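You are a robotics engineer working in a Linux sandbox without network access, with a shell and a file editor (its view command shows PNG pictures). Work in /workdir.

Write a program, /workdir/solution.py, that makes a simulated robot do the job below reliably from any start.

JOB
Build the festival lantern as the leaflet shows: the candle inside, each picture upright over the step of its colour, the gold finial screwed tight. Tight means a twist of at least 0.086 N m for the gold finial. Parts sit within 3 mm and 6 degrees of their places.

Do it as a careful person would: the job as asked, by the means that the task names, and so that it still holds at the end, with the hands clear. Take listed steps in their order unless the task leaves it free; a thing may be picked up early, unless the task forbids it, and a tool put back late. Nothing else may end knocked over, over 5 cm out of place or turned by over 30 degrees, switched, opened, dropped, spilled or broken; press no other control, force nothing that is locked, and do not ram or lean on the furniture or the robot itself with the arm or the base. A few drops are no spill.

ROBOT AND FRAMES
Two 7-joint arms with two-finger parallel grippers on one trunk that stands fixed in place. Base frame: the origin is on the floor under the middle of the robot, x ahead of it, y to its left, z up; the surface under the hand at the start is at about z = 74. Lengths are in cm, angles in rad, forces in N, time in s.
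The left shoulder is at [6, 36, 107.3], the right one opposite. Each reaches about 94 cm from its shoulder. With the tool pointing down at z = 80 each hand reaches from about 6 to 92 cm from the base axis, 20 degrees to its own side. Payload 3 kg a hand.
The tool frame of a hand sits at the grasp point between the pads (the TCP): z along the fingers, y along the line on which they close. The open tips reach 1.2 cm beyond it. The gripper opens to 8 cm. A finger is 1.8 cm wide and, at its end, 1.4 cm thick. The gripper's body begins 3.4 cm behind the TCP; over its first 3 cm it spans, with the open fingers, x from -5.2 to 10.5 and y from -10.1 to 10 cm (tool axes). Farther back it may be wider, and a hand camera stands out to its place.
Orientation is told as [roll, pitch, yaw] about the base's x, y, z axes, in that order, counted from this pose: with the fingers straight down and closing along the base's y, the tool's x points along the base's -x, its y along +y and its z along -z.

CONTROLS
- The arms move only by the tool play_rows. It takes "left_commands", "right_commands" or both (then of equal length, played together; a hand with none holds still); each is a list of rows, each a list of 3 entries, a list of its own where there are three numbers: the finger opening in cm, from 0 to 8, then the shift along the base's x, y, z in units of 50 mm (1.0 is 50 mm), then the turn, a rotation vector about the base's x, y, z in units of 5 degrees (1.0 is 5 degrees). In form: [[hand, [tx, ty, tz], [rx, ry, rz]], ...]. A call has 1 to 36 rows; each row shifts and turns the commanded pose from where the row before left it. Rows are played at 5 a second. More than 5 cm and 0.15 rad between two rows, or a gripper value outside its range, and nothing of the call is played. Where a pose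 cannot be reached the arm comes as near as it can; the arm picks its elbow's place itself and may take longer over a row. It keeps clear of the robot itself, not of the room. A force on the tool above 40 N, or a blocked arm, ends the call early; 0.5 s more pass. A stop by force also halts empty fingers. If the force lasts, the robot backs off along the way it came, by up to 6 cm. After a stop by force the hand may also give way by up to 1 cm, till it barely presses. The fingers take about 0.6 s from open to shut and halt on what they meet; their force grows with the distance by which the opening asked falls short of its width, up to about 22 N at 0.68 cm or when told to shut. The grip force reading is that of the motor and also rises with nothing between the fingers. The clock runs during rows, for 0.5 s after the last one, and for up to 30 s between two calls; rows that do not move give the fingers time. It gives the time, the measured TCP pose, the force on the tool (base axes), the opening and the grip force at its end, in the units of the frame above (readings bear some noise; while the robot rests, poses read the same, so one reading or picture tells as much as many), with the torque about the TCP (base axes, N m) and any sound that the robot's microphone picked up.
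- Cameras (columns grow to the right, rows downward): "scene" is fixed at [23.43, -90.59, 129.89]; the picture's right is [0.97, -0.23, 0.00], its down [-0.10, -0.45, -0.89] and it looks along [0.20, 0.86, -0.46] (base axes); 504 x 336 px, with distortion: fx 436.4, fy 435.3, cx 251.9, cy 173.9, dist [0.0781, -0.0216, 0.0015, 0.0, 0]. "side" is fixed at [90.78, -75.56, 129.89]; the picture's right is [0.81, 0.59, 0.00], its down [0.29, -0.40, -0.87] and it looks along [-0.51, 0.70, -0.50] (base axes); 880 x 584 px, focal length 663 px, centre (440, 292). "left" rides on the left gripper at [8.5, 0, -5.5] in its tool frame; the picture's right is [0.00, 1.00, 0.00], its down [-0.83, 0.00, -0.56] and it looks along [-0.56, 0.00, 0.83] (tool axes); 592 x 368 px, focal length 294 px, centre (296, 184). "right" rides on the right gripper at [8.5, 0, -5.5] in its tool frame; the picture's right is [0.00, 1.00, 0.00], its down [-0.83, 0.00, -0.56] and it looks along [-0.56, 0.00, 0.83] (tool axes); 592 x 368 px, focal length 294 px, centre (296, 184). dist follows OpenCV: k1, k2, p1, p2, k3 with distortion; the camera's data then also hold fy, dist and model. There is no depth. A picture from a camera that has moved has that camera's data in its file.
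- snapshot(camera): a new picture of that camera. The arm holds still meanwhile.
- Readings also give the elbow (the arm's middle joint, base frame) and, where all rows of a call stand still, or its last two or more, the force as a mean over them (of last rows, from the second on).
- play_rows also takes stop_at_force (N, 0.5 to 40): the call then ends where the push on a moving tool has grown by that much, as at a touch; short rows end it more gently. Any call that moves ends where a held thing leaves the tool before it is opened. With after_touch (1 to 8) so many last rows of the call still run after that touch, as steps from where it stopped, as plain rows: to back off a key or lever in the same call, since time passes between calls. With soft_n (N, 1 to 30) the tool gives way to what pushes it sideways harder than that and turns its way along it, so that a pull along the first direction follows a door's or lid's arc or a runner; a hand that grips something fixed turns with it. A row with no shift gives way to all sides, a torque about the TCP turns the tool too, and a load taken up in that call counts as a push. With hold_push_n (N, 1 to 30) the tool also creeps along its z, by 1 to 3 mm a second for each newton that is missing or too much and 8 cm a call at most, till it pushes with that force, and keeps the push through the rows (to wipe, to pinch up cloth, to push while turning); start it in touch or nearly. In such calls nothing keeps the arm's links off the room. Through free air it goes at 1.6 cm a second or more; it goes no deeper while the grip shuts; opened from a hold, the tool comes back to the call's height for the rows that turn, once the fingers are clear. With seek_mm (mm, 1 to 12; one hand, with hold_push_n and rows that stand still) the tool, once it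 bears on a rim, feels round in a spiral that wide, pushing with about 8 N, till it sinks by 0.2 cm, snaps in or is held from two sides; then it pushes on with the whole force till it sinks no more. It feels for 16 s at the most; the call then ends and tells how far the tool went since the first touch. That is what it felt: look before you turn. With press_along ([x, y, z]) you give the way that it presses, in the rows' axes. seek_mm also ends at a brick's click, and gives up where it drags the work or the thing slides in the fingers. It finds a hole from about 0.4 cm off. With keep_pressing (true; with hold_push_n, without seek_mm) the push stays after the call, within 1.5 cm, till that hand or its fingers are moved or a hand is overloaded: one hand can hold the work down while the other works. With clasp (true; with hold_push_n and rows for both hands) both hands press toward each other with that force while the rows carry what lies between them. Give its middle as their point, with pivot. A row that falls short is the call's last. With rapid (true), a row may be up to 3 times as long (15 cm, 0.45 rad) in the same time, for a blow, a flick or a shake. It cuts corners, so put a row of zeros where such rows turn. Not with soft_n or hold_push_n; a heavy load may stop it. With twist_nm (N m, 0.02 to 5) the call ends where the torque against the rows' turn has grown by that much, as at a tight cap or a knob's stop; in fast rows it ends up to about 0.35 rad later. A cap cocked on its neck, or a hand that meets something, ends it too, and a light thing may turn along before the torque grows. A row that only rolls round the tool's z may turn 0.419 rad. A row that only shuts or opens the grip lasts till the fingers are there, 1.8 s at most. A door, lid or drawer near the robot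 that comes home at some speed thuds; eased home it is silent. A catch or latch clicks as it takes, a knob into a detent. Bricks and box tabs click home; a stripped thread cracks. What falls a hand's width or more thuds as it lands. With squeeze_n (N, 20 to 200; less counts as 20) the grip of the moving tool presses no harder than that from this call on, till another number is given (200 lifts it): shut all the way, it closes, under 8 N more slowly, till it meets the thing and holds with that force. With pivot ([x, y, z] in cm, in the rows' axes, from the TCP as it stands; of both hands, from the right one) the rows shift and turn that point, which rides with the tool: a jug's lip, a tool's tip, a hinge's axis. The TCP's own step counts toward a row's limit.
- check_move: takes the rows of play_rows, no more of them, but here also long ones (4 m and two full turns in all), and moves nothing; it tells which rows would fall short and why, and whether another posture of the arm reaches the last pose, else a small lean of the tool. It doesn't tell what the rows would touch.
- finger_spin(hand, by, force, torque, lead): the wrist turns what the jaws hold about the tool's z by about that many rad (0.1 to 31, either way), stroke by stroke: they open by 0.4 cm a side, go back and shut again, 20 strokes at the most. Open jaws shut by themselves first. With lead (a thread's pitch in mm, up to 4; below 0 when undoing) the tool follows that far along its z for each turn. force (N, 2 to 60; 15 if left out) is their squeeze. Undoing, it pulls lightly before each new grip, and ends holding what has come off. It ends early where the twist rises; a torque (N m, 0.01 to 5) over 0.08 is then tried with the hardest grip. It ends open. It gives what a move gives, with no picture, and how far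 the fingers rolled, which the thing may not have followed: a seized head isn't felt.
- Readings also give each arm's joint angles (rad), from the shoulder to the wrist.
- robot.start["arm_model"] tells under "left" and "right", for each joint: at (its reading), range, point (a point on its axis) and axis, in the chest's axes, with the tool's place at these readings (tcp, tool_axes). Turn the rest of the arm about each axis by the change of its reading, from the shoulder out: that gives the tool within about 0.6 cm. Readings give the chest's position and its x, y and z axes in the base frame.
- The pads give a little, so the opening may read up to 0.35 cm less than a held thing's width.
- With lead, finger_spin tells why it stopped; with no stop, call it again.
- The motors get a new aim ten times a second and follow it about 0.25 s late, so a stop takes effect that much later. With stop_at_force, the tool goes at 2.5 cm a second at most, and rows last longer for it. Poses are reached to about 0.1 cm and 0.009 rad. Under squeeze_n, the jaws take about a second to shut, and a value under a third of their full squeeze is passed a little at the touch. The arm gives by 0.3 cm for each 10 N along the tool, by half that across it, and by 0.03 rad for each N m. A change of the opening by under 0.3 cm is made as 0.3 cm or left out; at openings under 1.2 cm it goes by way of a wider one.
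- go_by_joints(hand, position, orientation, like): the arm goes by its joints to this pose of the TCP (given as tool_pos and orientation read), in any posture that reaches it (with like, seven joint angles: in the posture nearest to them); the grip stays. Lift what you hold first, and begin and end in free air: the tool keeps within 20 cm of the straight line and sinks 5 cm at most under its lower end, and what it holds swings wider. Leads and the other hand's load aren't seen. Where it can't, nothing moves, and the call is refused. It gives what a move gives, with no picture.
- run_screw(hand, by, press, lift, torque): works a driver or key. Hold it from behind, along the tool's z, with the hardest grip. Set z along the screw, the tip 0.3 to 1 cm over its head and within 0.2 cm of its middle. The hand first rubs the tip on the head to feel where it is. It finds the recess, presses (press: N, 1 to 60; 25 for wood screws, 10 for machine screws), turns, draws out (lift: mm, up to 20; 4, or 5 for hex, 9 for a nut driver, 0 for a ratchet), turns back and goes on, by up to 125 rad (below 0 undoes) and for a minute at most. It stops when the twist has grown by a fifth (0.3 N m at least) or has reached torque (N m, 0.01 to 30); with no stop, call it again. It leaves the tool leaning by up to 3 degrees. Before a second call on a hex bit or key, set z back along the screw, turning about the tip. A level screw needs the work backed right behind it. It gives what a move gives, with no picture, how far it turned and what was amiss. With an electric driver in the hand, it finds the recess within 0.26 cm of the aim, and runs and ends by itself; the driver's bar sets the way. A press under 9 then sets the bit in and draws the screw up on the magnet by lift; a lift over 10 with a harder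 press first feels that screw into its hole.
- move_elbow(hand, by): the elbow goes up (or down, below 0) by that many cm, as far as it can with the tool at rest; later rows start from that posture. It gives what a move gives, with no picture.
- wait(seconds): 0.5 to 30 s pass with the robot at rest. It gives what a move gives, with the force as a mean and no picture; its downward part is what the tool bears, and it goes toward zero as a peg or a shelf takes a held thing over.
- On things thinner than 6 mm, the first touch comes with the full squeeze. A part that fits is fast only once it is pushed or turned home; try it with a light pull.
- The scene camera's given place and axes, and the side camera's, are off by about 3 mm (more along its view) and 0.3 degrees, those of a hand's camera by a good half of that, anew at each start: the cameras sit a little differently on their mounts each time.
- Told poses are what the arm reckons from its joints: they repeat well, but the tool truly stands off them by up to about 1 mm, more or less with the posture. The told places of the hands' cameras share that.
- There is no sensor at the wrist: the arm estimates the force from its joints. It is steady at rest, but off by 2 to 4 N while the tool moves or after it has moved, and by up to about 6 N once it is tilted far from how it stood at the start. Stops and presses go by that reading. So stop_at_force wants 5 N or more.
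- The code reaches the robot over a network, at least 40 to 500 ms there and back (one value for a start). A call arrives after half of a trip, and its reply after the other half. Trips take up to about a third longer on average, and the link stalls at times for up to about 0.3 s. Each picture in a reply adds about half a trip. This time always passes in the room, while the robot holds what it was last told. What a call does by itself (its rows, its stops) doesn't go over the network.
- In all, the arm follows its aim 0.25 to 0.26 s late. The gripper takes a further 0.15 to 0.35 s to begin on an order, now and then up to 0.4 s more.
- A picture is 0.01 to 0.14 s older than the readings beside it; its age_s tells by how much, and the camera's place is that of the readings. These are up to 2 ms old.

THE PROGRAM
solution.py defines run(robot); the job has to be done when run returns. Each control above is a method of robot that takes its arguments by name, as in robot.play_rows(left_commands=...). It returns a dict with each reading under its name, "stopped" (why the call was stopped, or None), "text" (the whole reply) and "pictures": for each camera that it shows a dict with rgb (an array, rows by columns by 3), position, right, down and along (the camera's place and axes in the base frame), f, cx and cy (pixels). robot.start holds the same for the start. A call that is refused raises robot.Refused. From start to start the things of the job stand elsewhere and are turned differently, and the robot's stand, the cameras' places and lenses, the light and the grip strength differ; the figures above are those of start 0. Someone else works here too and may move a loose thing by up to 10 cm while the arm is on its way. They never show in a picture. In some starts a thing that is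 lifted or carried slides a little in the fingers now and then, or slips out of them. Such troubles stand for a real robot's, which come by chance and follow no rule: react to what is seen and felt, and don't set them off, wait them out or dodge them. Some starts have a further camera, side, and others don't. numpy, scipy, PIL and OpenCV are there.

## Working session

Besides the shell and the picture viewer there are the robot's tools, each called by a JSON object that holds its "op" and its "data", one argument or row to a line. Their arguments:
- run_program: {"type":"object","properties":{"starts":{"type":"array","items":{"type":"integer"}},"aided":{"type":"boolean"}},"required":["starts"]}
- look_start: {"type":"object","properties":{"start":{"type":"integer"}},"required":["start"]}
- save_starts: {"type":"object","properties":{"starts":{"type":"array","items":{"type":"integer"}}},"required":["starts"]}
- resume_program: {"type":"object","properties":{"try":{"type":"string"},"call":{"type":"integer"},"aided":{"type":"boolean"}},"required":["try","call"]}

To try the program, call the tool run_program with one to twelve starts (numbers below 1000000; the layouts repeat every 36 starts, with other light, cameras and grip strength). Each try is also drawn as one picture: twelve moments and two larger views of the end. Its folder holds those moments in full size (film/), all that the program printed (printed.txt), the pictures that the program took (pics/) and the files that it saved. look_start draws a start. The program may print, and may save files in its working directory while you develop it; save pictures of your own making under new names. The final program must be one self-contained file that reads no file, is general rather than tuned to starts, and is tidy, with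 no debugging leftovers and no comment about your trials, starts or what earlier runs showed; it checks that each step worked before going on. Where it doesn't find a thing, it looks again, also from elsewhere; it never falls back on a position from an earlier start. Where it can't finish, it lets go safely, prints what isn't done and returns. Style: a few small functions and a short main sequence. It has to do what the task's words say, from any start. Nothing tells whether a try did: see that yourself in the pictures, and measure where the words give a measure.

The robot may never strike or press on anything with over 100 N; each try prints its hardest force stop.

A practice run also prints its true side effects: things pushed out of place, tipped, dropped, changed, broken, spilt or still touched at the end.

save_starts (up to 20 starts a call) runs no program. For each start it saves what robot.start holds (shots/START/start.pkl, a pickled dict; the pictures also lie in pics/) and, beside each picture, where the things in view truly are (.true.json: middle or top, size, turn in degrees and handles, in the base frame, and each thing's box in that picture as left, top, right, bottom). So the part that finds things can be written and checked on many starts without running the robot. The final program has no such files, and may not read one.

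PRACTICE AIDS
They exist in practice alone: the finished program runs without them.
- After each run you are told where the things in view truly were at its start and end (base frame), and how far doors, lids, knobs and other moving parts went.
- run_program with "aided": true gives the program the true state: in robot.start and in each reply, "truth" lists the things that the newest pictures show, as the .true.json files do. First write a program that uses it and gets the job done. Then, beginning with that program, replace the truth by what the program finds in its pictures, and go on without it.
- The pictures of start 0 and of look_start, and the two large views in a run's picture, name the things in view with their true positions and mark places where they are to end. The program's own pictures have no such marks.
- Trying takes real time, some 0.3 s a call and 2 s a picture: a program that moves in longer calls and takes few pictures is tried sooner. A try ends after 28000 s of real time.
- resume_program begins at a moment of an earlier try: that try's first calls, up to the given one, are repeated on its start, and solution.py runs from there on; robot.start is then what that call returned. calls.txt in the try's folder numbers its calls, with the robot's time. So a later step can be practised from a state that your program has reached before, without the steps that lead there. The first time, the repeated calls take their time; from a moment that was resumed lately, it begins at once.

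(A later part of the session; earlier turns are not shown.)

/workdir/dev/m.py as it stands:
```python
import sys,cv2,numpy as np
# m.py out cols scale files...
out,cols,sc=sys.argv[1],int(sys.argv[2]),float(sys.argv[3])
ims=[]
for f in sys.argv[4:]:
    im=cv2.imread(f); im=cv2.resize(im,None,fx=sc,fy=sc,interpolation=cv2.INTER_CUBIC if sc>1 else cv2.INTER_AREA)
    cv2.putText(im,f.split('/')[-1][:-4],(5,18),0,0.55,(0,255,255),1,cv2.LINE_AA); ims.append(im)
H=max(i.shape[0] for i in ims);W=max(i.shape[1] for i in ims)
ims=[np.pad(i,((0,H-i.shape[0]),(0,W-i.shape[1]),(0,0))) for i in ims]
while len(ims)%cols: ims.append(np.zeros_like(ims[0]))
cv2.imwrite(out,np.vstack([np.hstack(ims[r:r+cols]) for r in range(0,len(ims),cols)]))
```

{"op": "run_program", "data": {
  "starts": [1,2,6,8,11,14,19,21,31,33,34,35]
}}

```text
start 1: the program ran to its end; ended at 20 s after 12 calls; force stops 0; side effects: none; picture: runs/011_start1/film.png
truly, at the start (base frame, cm): lantern plinth middle [40.0, -6.2, 76.4], turned -174.0 degrees; battery candle middle [23.2, -23.9, 77.1], turned -63.0 degrees; lantern post middle [32.9, 30.0, 81.4], turned -89.0 degrees; lantern post middle [33.0, 24.0, 81.4], turned -89.0 degrees; lantern post middle [33.1, 18.0, 81.4], turned -89.0 degrees; lantern post middle [33.2, 12.0, 81.4], turned -89.0 degrees; yellow picture panel middle [32.5, -18.5, 80.4], turned 1.0 degrees; blue picture panel middle [32.6, -24.1, 80.4], turned 1.0 degrees; orange picture panel middle [32.7, -29.7, 80.4], turned 1.0 degrees; purple picture panel middle [32.7, -35.3, 80.4], turned 1.0 degrees; top frame middle [47.6, 15.0, 79.3], turned -174.0 degrees; large roof middle [51.3, -30.0, 76.7], turned 4.0 degrees; small roof middle [54.3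, 35.7, 76.4], turned 176.0 degrees; gold finial middle [25.4, 6.4, 76.8], turned 140.0 degrees; lantern leaflet middle [81.7, 16.1, 87.3], turned -75.0 degrees; yellow t-shirt middle [61.6, -51.1, 75.2], its own corners (two of the hem, then the upper outer ends) [[49.1, -44.0, 74.2], [50.4, -43.7, 75.2], [59.2, -52.2, 75.6], [59.7, -53.8, 74.5]], the middle of its top edge [51.9, -58.3, 74.9], 25% lying open
truly, at the end (base frame, cm): lantern plinth middle [40.0, -6.2, 76.4], turned -174.0 degrees; battery candle middle [23.2, -23.9, 77.1], turned -63.0 degrees; lantern post middle [32.9, 30.0, 81.4], turned -89.0 degrees; lantern post middle [33.0, 24.0, 81.4], turned -89.0 degrees; lantern post middle [33.1, 18.0, 81.4], turned -89.0 degrees; lantern post middle [33.2, 12.0, 81.4], turned -89.0 degrees; yellow picture panel middle [32.5, -18.5, 80.4], turned 1.0 degrees; blue picture panel middle [32.6, -24.1, 80.4], turned 1.0 degrees; orange picture panel middle [32.7, -29.7, 80.4], turned 1.0 degrees; purple picture panel middle [32.7, -35.3, 80.4], turned 1.0 degrees; top frame middle [47.6, 15.0, 79.3], turned -174.0 degrees; large roof middle [51.3, -30.0, 76.7], turned 4.0 degrees; small roof middle [54.3, 35.7, 76.4], turned 176.0 degrees; gold finial middle [25.4, 6.4, 76.8], turned 140.0 degrees; yellow t-shirt middle [61.6, -51.1, 75.2], its own corners (two of the hem, then the upper outer ends) [[49.1, -44.0, 74.2], [50.4, -43.7, 75.2], [59.2, -52.2, 75.6], [59.7, -53.8, 74.5]], the middle of its top edge [51.9, -58.3, 74.9], 25% lying open

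start 2: the program ran to its end; ended at 22 s after 12 calls; force stops 0; side effects: none; picture: runs/011_start2/film.png
truly, at the start (base frame, cm): lantern plinth middle [64.8, -4.6, 76.4], turned 107.0 degrees; battery candle middle [46.9, 0.1, 77.8], turned -51.0 degrees; lantern post middle [52.6, 31.9, 81.4], turned -89.0 degrees; lantern post middle [52.7, 25.9, 81.4], turned -89.0 degrees; lantern post middle [52.8, 19.9, 81.4], turned -89.0 degrees; lantern post middle [52.9, 13.9, 81.4], turned -89.0 degrees; yellow picture panel middle [52.3, -16.6, 80.4], turned 1.0 degrees; blue picture panel middle [52.4, -22.2, 80.4], turned 1.0 degrees; orange picture panel middle [52.5, -27.8, 80.4], turned 1.0 degrees; purple picture panel middle [52.5, -33.4, 80.4], turned 1.0 degrees; top frame middle [66.8, 15.5, 79.3], turned -179.0 degrees; large roof middle [72.8, -30.7, 76.7], turned -108.0 degrees; small roof middle [73.1, 37.6, 76.5], turned 33.0 degrees; gold finial middle [43.9, -28.7, 76.2], turned 138.0 degrees; green craft board middle [62.1, -0.4, 75.3], turned -89.0 degrees; lantern leaflet middle [97.5, 22.4, 87.3], turned -78.0 degrees
truly, at the end (base frame, cm): lantern plinth middle [64.8, -4.6, 76.4], turned 107.0 degrees; battery candle middle [46.9, 0.1, 77.8], turned -51.0 degrees; lantern post middle [52.6, 31.9, 81.4], turned -89.0 degrees; lantern post middle [52.7, 25.9, 81.4], turned -89.0 degrees; lantern post middle [52.8, 19.9, 81.4], turned -89.0 degrees; lantern post middle [52.9, 13.9, 81.4], turned -89.0 degrees; yellow picture panel middle [52.3, -16.6, 80.4], turned 1.0 degrees; blue picture panel middle [52.4, -22.2, 80.4], turned 1.0 degrees; orange picture panel middle [52.5, -27.8, 80.4], turned 1.0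 degrees; purple picture panel middle [52.5, -33.4, 80.4], turned 1.0 degrees; top frame middle [66.8, 15.5, 79.3], turned -179.0 degrees; large roof middle [72.8, -30.7, 76.7], turned -108.0 degrees; small roof middle [73.1, 37.6, 76.5], turned 33.0 degrees; gold finial middle [43.9, -28.7, 76.2], turned 138.0 degrees

start 6: the program ran to its end; ended at 17 s after 12 calls; force stops 0; side effects: none; picture: runs/011_start6/film.png
truly, at the start (base frame, cm): lantern plinth middle [48.6, 2.0, 76.4], turned 105.0 degrees; battery candle middle [32.5, 1.3, 77.8], turned 178.0 degrees; lantern post middle [33.5, 36.3, 81.4], turned -90.0 degrees; lantern post middle [33.5, 30.3, 81.4], turned -90.0 degrees; lantern post middle [33.5, 24.3, 81.4], turned -90.0 degrees; lantern post middle [33.5, 18.3, 81.4], turned -90.0 degrees; yellow picture panel middle [32.5, -12.2, 80.4], turned 0.0 degrees; blue picture panel middle [32.5, -17.8, 80.4], turned 0.0 degrees; orange picture panel middle [32.5, -23.4, 80.4], turned 0.0 degrees; purple picture panel middle [32.5, -29.0, 80.4], turned 0.0 degrees; top frame middle [51.0, 21.6, 79.3], turned -90.0 degrees; large roof middle [49.9, -23.3, 76.7], turned -71.0 degrees; small roof middle [46.1, 41.4, 76.5], turned 48.0 degrees; gold finial middle [22.1, 0.5, 75.0], turned -114.0 degrees; lantern leaflet middle [75.2, 27.5, 87.3], turned -85.0 degrees; green craft board middle [42.5, 3.8, 75.3], turned -90.0 degrees
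truly, at the end (base frame, cm): lantern plinth middle [48.6, 2.0, 76.4], turned 105.0 degrees; battery candle middle [32.5, 1.3, 77.8], turned 178.0 degrees; lantern post middle [33.5, 36.3, 81.4], turned -90.0 degrees; lantern post middle [33.5, 30.3, 81.4], turned -90.0 degrees; lantern post middle [33.5, 24.3, 81.4], turned -90.0 degrees; lantern post middle [33.5, 18.3, 81.4], turned -90.0 degrees; yellow picture panel middle [32.5, -12.2, 80.4], turned 0.0 degrees; blue picture panel middle [32.5, -17.8, 80.4], turned 0.0 degrees; orange picture panel middle [32.5, -23.4, 80.4], turned 0.0 degrees; purple picture panel middle [32.5, -29.0, 80.4], turned 0.0 degrees; top frame middle [51.0, 21.6, 79.3], turned -90.0 degrees; large roof middle [49.9, -23.3, 76.7], turned -71.0 degrees; small roof middle [46.1, 41.4, 76.5], turned 48.0 degrees; gold finial middle [22.1, 0.5, 75.0], turned -114.0 degrees; yellow t-shirt middle [61.6, -46.1, 75.2], its own corners (two of the hem, then the upper outer ends) [[49.1, -39.0, 74.2], [50.4, -38.7, 75.2], [59.2, -47.2, 75.6], [59.7, -48.8, 74.5]], the middle of its top edge [51.9, -53.3, 74.9], 25% lying open

start 8: the program ran to its end; ended at 22 s after 12 calls; force stops 0; side effects: none; picture: runs/011_start8/film.png
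truly, at the start (base frame, cm): lantern plinth middle [69.7, -4.2, 76.4], turned 70.0 degrees; battery candle middle [44.8, -1.4, 77.8], turned 93.0 degrees; lantern post middle [53.7, 29.7, 81.4], turned -92.0 degrees; lantern post middle [53.5, 23.7, 81.4], turned -92.0 degrees; lantern post middle [53.3, 17.7, 81.4], turned -92.0 degrees; lantern post middle [53.1, 11.7, 81.4], turned -92.0 degrees; yellow picture panel middle [51.2, -18.8, 80.4], turned -2.0 degrees; blue picture panel middle [51.0, -24.4, 80.4], turned -2.0 degrees; orange picture panel middle [50.9, -30.0, 80.4], turned -2.0 degrees; purple picture panel middle [50.7, -35.6, 80.4], turned -2.0 degrees; top frame middle [70.7, 14.5, 79.3], turned -92.0 degrees; large roof middle [71.8, -29.3, 76.7], turned 71.0 degrees; small roof middle [62.5, 30.4, 76.6], turned -118.0 degrees; gold finial middle [47.4, 5.4, 76.8], turned 84.0 degrees; green craft board middle [61.7, -3.1, 75.3], turned -92.0 degrees; lantern leaflet middle [93.4, 24.9, 87.3], turned -88.0 degrees
truly, at the end (base frame, cm): lantern plinth middle [69.7, -4.2, 76.4], turned 70.0 degrees; battery candle middle [44.8, -1.4, 77.8], turned 93.0 degrees; lantern post middle [53.7, 29.7, 81.4], turned -92.0 degrees; lantern post middle [53.5, 23.7, 81.4], turned -92.0 degrees; lantern post middle [53.3, 17.7, 81.4], turned -92.0 degrees; lantern post middle [53.1, 11.7, 81.4], turned -92.0 degrees; yellow picture panel middle [51.2, -18.8, 80.4], turned -2.0 degrees; blue picture panel middle [51.0, -24.4, 80.4], turned -2.0 degrees; orange picture panel middle [50.9, -30.0, 80.4], turned -2.0 degrees; purple picture panel middle [50.7, -35.6, 80.4], turned -2.0 degrees; top frame middle [70.7, 14.5, 79.3], turned -92.0 degrees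; large roof middle [71.8, -29.3, 76.7], turned 71.0 degrees; small roof middle [62.5, 30.4, 76.6], turned -118.0 degrees; gold finial middle [47.4, 5.4, 76.8], turned 84.0 degrees

start 11: the program ran to its end; ended at 19 s after 12 calls; force stops 0; side effects: none; picture: runs/011_start11/film.png
truly, at the start (base frame, cm): lantern plinth middle [54.3, 2.6, 76.4], turned 87.0 degrees; battery candle middle [31.5, -1.9, 77.8], turned 98.0 degrees; lantern post middle [38.7, 42.1, 81.4], turned -91.0 degrees; lantern post middle [38.7, 36.1, 81.4], turned -91.0 degrees; lantern post middle [38.6, 30.1, 81.4], turned -91.0 degrees; lantern post middle [38.5, 24.1, 81.4], turned -91.0 degrees; yellow picture panel middle [37.3, -6.3, 80.4], turned -1.0 degrees; blue picture panel middle [37.2, -11.9, 80.4], turned -1.0 degrees; orange picture panel middle [37.2, -17.5, 80.4], turned -1.0 degrees; purple picture panel middle [37.1, -23.1, 80.4], turned -1.0 degrees; top frame middle [53.3, 24.0, 79.3], turned -80.0 degrees; large roof middle [58.6, -18.9, 76.7], turned 2.0 degrees; small roof middle [58.9, 44.5, 76.6], turned -101.0 degrees; gold finial middle [28.9, 21.8, 76.2], turned 143.0 degrees; green craft board middle [47.4, 9.6, 75.3], turned -91.0 degrees
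truly, at the end (base frame, cm): lantern plinth middle [54.3, 2.6, 76.4], turned 87.0 degrees; battery candle middle [31.5, -1.9, 77.8], turned 98.0 degrees; lantern post middle [38.7, 42.1, 81.4], turned -91.0 degrees; lantern post middle [38.7, 36.1, 81.4], turned -91.0 degrees; lantern post middle [38.6, 30.1, 81.4], turned -91.0 degrees; lantern post middle [38.5, 24.1, 81.4], turned -91.0 degrees; yellow picture panel middle [37.3, -6.3, 80.4], turned -1.0 degrees; blue picture panel middle [37.2, -11.9, 80.4], turned -1.0 degrees; orange picture panel middle [37.2, -17.5, 80.4], turned -1.0 degrees; purple picture panel middle [37.1, -23.1, 80.4], turned -1.0 degrees; top frame middle [53.3, 24.0, 79.3], turned -80.0 degrees; large roof middle [58.6, -18.9, 76.7], turned 2.0 degrees; small roof middle [58.9, 44.5, 76.6], turned -101.0 degrees; gold finial middle [28.9, 21.8, 76.2], turned 143.0 degrees

start 14: the program ran to its end; ended at 20 s after 12 calls; force stops 0; side effects: none; picture: runs/011_start14/film.png
truly, at the start (base frame, cm): lantern plinth middle [53.7, -15.6, 76.4], turned -178.0 degrees; battery candle middle [28.4, 7.8, 76.7], turned -11.0 degrees; lantern post middle [38.5, 26.3, 81.4], turned -90.0 degrees; lantern post middle [38.5, 20.3, 81.4], turned -90.0 degrees; lantern post middle [38.5, 14.3, 81.4], turned -90.0 degrees; lantern post middle [38.5, 8.3, 81.4], turned -90.0 degrees; yellow picture panel middle [37.5, -22.2, 80.4], turned 0.0 degrees; blue picture panel middle [37.5, -27.8, 80.4], turned 0.0 degrees; orange picture panel middle [37.5, -33.4, 80.4], turned 0.0 degrees; purple picture panel middle [37.5, -39.0, 80.4], turned 0.0 degrees; top frame middle [56.0, 11.6, 79.3], turned -90.0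 degrees; large roof middle [57.0, -35.9, 76.7], turned -41.0 degrees; small roof middle [53.5, 26.3, 76.6], turned 149.0 degrees; gold finial middle [34.9, -7.1, 76.8], turned -147.0 degrees; lantern leaflet middle [78.2, 12.8, 87.3], turned -89.0 degrees; green craft board middle [47.5, -6.2, 75.3], turned -90.0 degrees
truly, at the end (base frame, cm): lantern plinth middle [53.7, -15.6, 76.4], turned -178.0 degrees; battery candle middle [28.4, 7.8, 76.7], turned -11.0 degrees; lantern post middle [38.5, 26.3, 81.4], turned -90.0 degrees; lantern post middle [38.5, 20.3, 81.4], turned -90.0 degrees; lantern post middle [38.5, 14.3, 81.4], turned -90.0 degrees; lantern post middle [38.5, 8.3, 81.4], turned -90.0 degrees; yellow picture panel middle [37.5, -22.2, 80.4], turned 0.0 degrees; blue picture panel middle [37.5, -27.8, 80.4], turned 0.0 degrees; orange picture panel middle [37.5, -33.4, 80.4], turned 0.0 degrees; purple picture panel middle [37.5, -39.0, 80.4], turned 0.0 degrees; top frame middle [56.0, 11.6, 79.3], turned -90.0 degrees; large roof middle [57.0, -35.9, 76.7], turned -41.0 degrees; small roof middle [53.5, 26.3, 76.6], turned 149.0 degrees; gold finial middle [34.9, -7.1, 76.8], turned -147.0 degrees

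start 19: the program ran to its end; ended at 19 s after 12 calls; force stops 0; side effects: none; picture: runs/011_start19/film.png
truly, at the start (base frame, cm): lantern plinth middle [48.9, -2.7, 76.4], turned 177.0 degrees; battery candle middle [32.7, -20.2, 77.1], turned -173.0 degrees; lantern post middle [44.0, 29.9, 81.4], turned -91.0 degrees; lantern post middle [43.9, 23.9, 81.4], turned -91.0 degrees; lantern post middle [43.8, 17.9, 81.4], turned -91.0 degrees; lantern post middle [43.7, 11.9, 81.4], turned -91.0 degrees; yellow picture panel middle [42.1, -18.6, 80.4], turned -1.0 degrees; blue picture panel middle [42.0, -24.2, 80.4], turned -1.0 degrees; orange picture panel middle [41.9, -29.8, 80.4], turned -1.0 degrees; purple picture panel middle [41.8, -35.4, 80.4], turned -1.0 degrees; top frame middle [55.4, 15.9, 79.3], turned -77.0 degrees; large roof middle [60.1, -32.3, 76.7], turned 12.0 degrees; small roof middle [52.8, 35.8, 76.4], turned -68.0 degrees; gold finial middle [36.0, 19.8, 76.8], turned 17.0 degrees; green craft board middle [52.4, -2.8, 75.3], turned -91.0 degrees; lantern leaflet middle [90.2, 18.7, 87.3], turned -96.0 degrees
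truly, at the end (base frame, cm): lantern plinth middle [48.9, -2.7, 76.4], turned 177.0 degrees; battery candle middle [32.7, -20.2, 77.1], turned -173.0 degrees; lantern post middle [44.0, 29.9, 81.4], turned -91.0 degrees; lantern post middle [43.9, 23.9, 81.4], turned -91.0 degrees; lantern post middle [43.8, 17.9, 81.4], turned -91.0 degrees; lantern post middle [43.7, 11.9, 81.4], turned -91.0 degrees; yellow picture panel middle [42.1, -18.6, 80.4], turned -1.0 degrees; blue picture panel middle [42.0, -24.2, 80.4], turned -1.0 degrees; orange picture panel middle [41.9, -29.8, 80.4], turned -1.0 degrees; purple picture panel middle [41.8, -35.4, 80.4], turned -1.0 degrees; top frame middle [55.4, 15.9, 79.3], turned -77.0 degrees; large roof middle [60.1, -32.3, 76.7], turned 12.0 degrees; small roof middle [52.8, 35.8, 76.4], turned -68.0 degrees; gold finial middle [36.0, 19.8, 76.8], turned 17.0 degrees

start 21: the program ran to its end; ended at 18 s after 12 calls; force stops 0; side effects: none; picture: runs/011_start21/film.png
truly, at the start (base frame, cm): lantern plinth middle [68.5, -1.2, 76.4], turned -90.0 degrees; battery candle middle [43.6, -9.7, 76.7], turned -74.0 degrees; lantern post middle [53.5, 31.3, 81.4], turned -90.0 degrees; lantern post middle [53.5, 25.3, 81.4], turned -90.0 degrees; lantern post middle [53.5, 19.3, 81.4], turned -90.0 degrees; lantern post middle [53.5, 13.3, 81.4], turned -90.0 degrees; yellow picture panel middle [52.5, -17.2, 80.4], turned 0.0 degrees; blue picture panel middle [52.5, -22.8, 80.4], turned 0.0 degrees; orange picture panel middle [52.5, -28.4, 80.4], turned 0.0 degrees; purple picture panel middle [52.5, -34.0, 80.4], turned 0.0 degrees; top frame middle [71.0, 16.6, 79.3], turned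 -90.0 degrees; large roof middle [73.6, -21.1, 76.7], turned 89.0 degrees; small roof middle [73.4, 37.8, 76.3], turned -154.0 degrees; gold finial middle [44.0, 18.8, 76.2], turned -84.0 degrees; green craft board middle [62.5, -1.2, 75.3], turned -90.0 degrees; yellow t-shirt middle [81.6, -51.2, 75.2], its own corners (two of the hem, then the upper outer ends) [[69.1, -44.1, 74.2], [70.4, -43.8, 75.2], [79.2, -52.2, 75.6], [79.7, -53.8, 74.5]], the middle of its top edge [71.8, -58.3, 74.9], 25% lying open
truly, at the end (base frame, cm): lantern plinth middle [68.5, -1.2, 76.4], turned -90.0 degrees; battery candle middle [43.6, -9.7, 76.7], turned -74.0 degrees; lantern post middle [53.5, 31.3, 81.4], turned -90.0 degrees; lantern post middle [53.5, 25.3, 81.4], turned -90.0 degrees; lantern post middle [53.5, 19.3, 81.4], turned -90.0 degrees; lantern post middle [53.5, 13.3, 81.4], turned -90.0 degrees; yellow picture panel middle [52.5, -17.2, 80.4], turned 0.0 degrees; blue picture panel middle [52.5, -22.8, 80.4], turned 0.0 degrees; orange picture panel middle [52.5, -28.4, 80.4], turned 0.0 degrees; purple picture panel middle [52.5, -34.0, 80.4], turned 0.0 degrees; top frame middle [71.0, 16.6, 79.3], turned -90.0 degrees; large roof middle [73.6, -21.1, 76.7], turned 89.0 degrees; small roof middle [73.4, 37.8, 76.3], turned -154.0 degrees; gold finial middle [44.0, 18.8, 76.2], turned -84.0 degrees

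start 31: the program ran to its end; ended at 22 s after 12 calls; force stops 0; side effects: none; picture: runs/011_start31/film.png
truly, at the start (base frame, cm): lantern plinth middle [48.5, -0.1, 76.4], turned -90.0 degrees; battery candle middle [26.5, 30.9, 77.8], turned -55.0 degrees; lantern post middle [33.8, 32.5, 81.4], turned -90.0 degrees; lantern post middle [33.7, 26.5, 81.4], turned -90.0 degrees; lantern post middle [33.7, 20.5, 81.4], turned -90.0 degrees; lantern post middle [33.6, 14.5, 81.4], turned -90.0 degrees; yellow picture panel middle [32.4, -16.0, 80.4], turned 0.0 degrees; blue picture panel middle [32.4, -21.6, 80.4], turned 0.0 degrees; orange picture panel middle [32.3, -27.2, 80.4], turned 0.0 degrees; purple picture panel middle [32.3, -32.8, 80.4], turned 0.0 degrees; top frame middle [47.3, 16.9, 79.3], turned -7.0 degrees; large roof middle [48.3, -28.8, 76.7], turned 13.0 degrees; small roof middle [48.2, 32.1, 76.6], turned -172.0 degrees; gold finial middle [24.0, -27.3, 76.3], turned 14.0 degrees; yellow t-shirt middle [61.6, -51.1, 75.2], its own corners (two of the hem, then the upper outer ends) [[49.1, -44.0, 74.2], [50.4, -43.7, 75.2], [59.2, -52.2, 75.6], [59.7, -53.8, 74.5]], the middle of its top edge [51.9, -58.3, 74.9], 25% lying open; green craft board middle [42.5, 0.0, 75.3], turned -90.0 degrees
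truly, at the end (base frame, cm): lantern plinth middle [48.5, -0.1, 76.4], turned -90.0 degrees; battery candle middle [26.5, 30.9, 77.8], turned -55.0 degrees; lantern post middle [33.8, 32.5, 81.4], turned -90.0 degrees; lantern post middle [33.7, 26.5, 81.4], turned -90.0 degrees; lantern post middle [33.7, 20.5, 81.4], turned -90.0 degrees; lantern post middle [33.6, 14.5, 81.4], turned -90.0 degrees; yellow picture panel middle [32.4, -16.0, 80.4], turned 0.0 degrees; blue picture panel middle [32.4, -21.6, 80.4], turned 0.0 degrees; orange picture panel middle [32.3, -27.2, 80.4], turned 0.0 degrees; purple picture panel middle [32.3, -32.8, 80.4], turned 0.0 degrees; top frame middle [47.3, 16.9, 79.3], turned -7.0 degrees; large roof middle [48.3, -28.8, 76.7], turned 13.0 degrees; small roof middle [48.2, 32.1, 76.6], turned -172.0 degrees; gold finial middle [24.0, -27.3, 76.3], turned 14.0 degrees; yellow t-shirt middle [61.6, -51.1, 75.2], its own corners (two of the hem, then the upper outer ends) [[49.1, -44.0, 74.2], [50.4, -43.7, 75.2], [59.2, -52.2, 75.6], [59.7, -53.8, 74.5]], the middle of its top edge [51.9, -58.3, 74.9], 25% lying open

start 33: the program ran to its end; ended at 19 s after 12 calls; force stops 0; side effects: none; picture: runs/011_start33/film.png
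truly, at the start (base frame, cm): lantern plinth middle [48.6, -7.3, 76.4], turned -91.0 degrees; battery candle middle [29.3, -6.8, 77.8], turned 78.0 degrees; lantern post middle [34.1, 25.4, 81.4], turned -91.0 degrees; lantern post middle [34.0, 19.4, 81.4], turned -91.0 degrees; lantern post middle [33.9, 13.4, 81.4], turned -91.0 degrees; lantern post middle [33.8, 7.4, 81.4], turned -91.0 degrees; yellow picture panel middle [32.4, -23.1, 80.4], turned -1.0 degrees; blue picture panel middle [32.3, -28.7, 80.4], turned -1.0 degrees; orange picture panel middle [32.2, -34.2, 80.4], turned -1.0 degrees; purple picture panel middle [32.1, -39.8, 80.4], turned -1.0 degrees; top frame middle [49.5, 9.4, 79.3], turned -97.0 degrees; large roof middle [52.3, -37.2, 76.7], turned 24.0 degrees; small roof middle [42.3, 30.8, 76.4], turned 9.0 degrees; gold finial middle [23.7, -30.0, 76.2], turned -50.0 degrees; lantern leaflet middle [72.4, 13.3, 87.3], turned -92.0 degrees; green craft board middle [42.6, -7.2, 75.3], turned -91.0 degrees
truly, at the end (base frame, cm): lantern plinth middle [48.6, -7.3, 76.4], turned -91.0 degrees; battery candle middle [29.3, -6.8, 77.8], turned 78.0 degrees; lantern post middle [34.1, 25.4, 81.4], turned -91.0 degrees; lantern post middle [34.0, 19.4, 81.4], turned -91.0 degrees; lantern post middle [33.9, 13.4, 81.4], turned -91.0 degrees; lantern post middle [33.8, 7.4, 81.4], turned -91.0 degrees; yellow picture panel middle [32.4, -23.1, 80.4], turned -1.0 degrees; blue picture panel middle [32.3, -28.7, 80.4], turned -1.0 degrees; orange picture panel middle [32.2, -34.2, 80.4], turned -1.0 degrees; purple picture panel middle [32.1, -39.8, 80.4], turned -1.0 degrees; top frame middle [49.5, 9.4, 79.3], turned -97.0 degrees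; large roof middle [52.3, -37.2, 76.7], turned 24.0 degrees; small roof middle [42.3, 30.8, 76.4], turned 9.0 degrees; gold finial middle [23.7, -30.0, 76.2], turned -50.0 degrees; yellow t-shirt middle [61.6, -56.1, 75.2], its own corners (two of the hem, then the upper outer ends) [[49.1, -49.0, 74.2], [50.4, -48.7, 75.2], [59.2, -57.2, 75.6], [59.7, -58.8, 74.5]], the middle of its top edge [51.9, -63.3, 74.9], 25% lying open

start 34: the program ran to its end; ended at 21 s after 12 calls; force stops 0; side effects: none; picture: runs/011_start34/film.png
truly, at the start (base frame, cm): lantern plinth middle [53.7, -4.4, 76.4], turned -91.0 degrees; lantern post middle [39.1, 28.3, 81.4], turned -91.0 degrees; lantern post middle [39.0, 22.3, 81.4], turned -91.0 degrees; lantern post middle [38.9, 16.3, 81.4], turned -91.0 degrees; lantern post middle [38.8, 10.3, 81.4], turned -91.0 degrees; yellow picture panel middle [37.5, -20.2, 80.4], turned -1.0 degrees; blue picture panel middle [37.4, -25.8, 80.4], turned -1.0 degrees; orange picture panel middle [37.3, -31.4, 80.4], turned -1.0 degrees; purple picture panel middle [37.3, -37.0, 80.4], turned -1.0 degrees; top frame middle [56.4, 13.4, 79.3], turned -91.0 degrees; large roof middle [52.2, -35.8, 76.7], turned -98.0 degrees; small roof middle [50.8, 30.8, 76.6], turned 57.0 degrees; gold finial middle [48.4, -20.5, 76.8], turned -162.0 degrees; lantern leaflet middle [82.0, 11.0, 87.3], turned -76.0 degrees; yellow t-shirt middle [66.6, -56.2, 75.2], its own corners (two of the hem, then the upper outer ends) [[54.1, -49.1, 74.2], [55.4, -48.8, 75.2], [64.2, -57.2, 75.6], [64.7, -58.8, 74.5]], the middle of its top edge [56.8, -63.3, 74.9], 25% lying open; green craft board middle [47.7, -4.3, 75.3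], turned -91.0 degrees
truly, at the end (base frame, cm): lantern plinth middle [53.7, -4.4, 76.4], turned -91.0 degrees; lantern post middle [39.1, 28.3, 81.4], turned -91.0 degrees; lantern post middle [39.0, 22.3, 81.4], turned -91.0 degrees; lantern post middle [38.9, 16.3, 81.4], turned -91.0 degrees; lantern post middle [38.8, 10.3, 81.4], turned -91.0 degrees; yellow picture panel middle [37.5, -20.2, 80.4], turned -1.0 degrees; blue picture panel middle [37.4, -25.8, 80.4], turned -1.0 degrees; orange picture panel middle [37.3, -31.4, 80.4], turned -1.0 degrees; purple picture panel middle [37.3, -37.0, 80.4], turned -1.0 degrees; top frame middle [56.4, 13.4, 79.3], turned -91.0 degrees; large roof middle [52.2, -35.8, 76.7], turned -98.0 degrees; small roof middle [50.8, 30.8, 76.6], turned 57.0 degrees; gold finial middle [48.4, -20.5, 76.8], turned -162.0 degrees

start 35: the program ran to its end; ended at 22 s after 12 calls; force stops 0; side effects: none; picture: runs/011_start35/film.png
truly, at the start (base frame, cm): lantern plinth middle [49.4, -3.2, 76.4], turned 80.0 degrees; battery candle middle [43.1, 9.5, 77.8], turned -171.0 degrees; lantern post middle [38.5, 31.3, 81.4], turned -90.0 degrees; lantern post middle [38.5, 25.3, 81.4], turned -90.0 degrees; lantern post middle [38.5, 19.3, 81.4], turned -90.0 degrees; lantern post middle [38.5, 13.3, 81.4], turned -90.0 degrees; yellow picture panel middle [37.5, -17.2, 80.4], turned 0.0 degrees; blue picture panel middle [37.5, -22.8, 80.4], turned 0.0 degrees; orange picture panel middle [37.5, -28.4, 80.4], turned 0.0 degrees; purple picture panel middle [37.5, -34.0, 80.4], turned 0.0 degrees; top frame middle [56.0, 16.6, 79.3], turned -90.0 degrees; large roof middle [55.8,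 -28.3, 76.7], turned -163.0 degrees; small roof middle [51.1, 30.6, 76.6], turned -107.0 degrees; gold finial middle [31.3, 14.3, 76.8], turned -82.0 degrees; lantern leaflet middle [80.9, 20.9, 87.3], turned -75.0 degrees; yellow t-shirt middle [66.6, -51.1, 75.2], its own corners (two of the hem, then the upper outer ends) [[54.1, -44.0, 74.2], [55.4, -43.7, 75.2], [64.2, -52.2, 75.6], [64.7, -53.8, 74.5]], the middle of its top edge [56.9, -58.3, 74.9], 25% lying open
truly, at the end (base frame, cm): lantern plinth middle [49.4, -3.2, 76.4], turned 80.0 degrees; battery candle middle [43.1, 9.5, 77.8], turned -171.0 degrees; lantern post middle [38.5, 31.3, 81.4], turned -90.0 degrees; lantern post middle [38.5, 25.3, 81.4], turned -90.0 degrees; lantern post middle [38.5, 19.3, 81.4], turned -90.0 degrees; lantern post middle [38.5, 13.3, 81.4], turned -90.0 degrees; yellow picture panel middle [37.5, -17.2, 80.4], turned 0.0 degrees; blue picture panel middle [37.5, -22.8, 80.4], turned 0.0 degrees; orange picture panel middle [37.5, -28.4, 80.4], turned 0.0 degrees; purple picture panel middle [37.5, -34.0, 80.4], turned 0.0 degrees; top frame middle [56.0, 16.6, 79.3], turned -90.0 degrees; large roof middle [55.8, -28.3, 76.7], turned -163.0 degrees; small roof middle [51.1, 30.6, 76.6], turned -107.0 degrees; gold finial middle [31.3, 14.3, 76.8], turned -82.0 degrees
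```

```bash
cd /workdir; ls runs/011_start31/pics; python dev/m.py dev/a.png 4 0.8 $(for s in 31 21 11; do ls runs/011_start$s/pics/*.png | grep -v 000_; done)
```

```text
000_left.json
000_left.png
000_right.json
000_right.png
000_scene.json
000_scene.png
000_side.json
000_side.png
005_left.json
005_left.png
008_left.json
008_left.png
012_right.json
012_right.png
014_right.json
014_right.png
```

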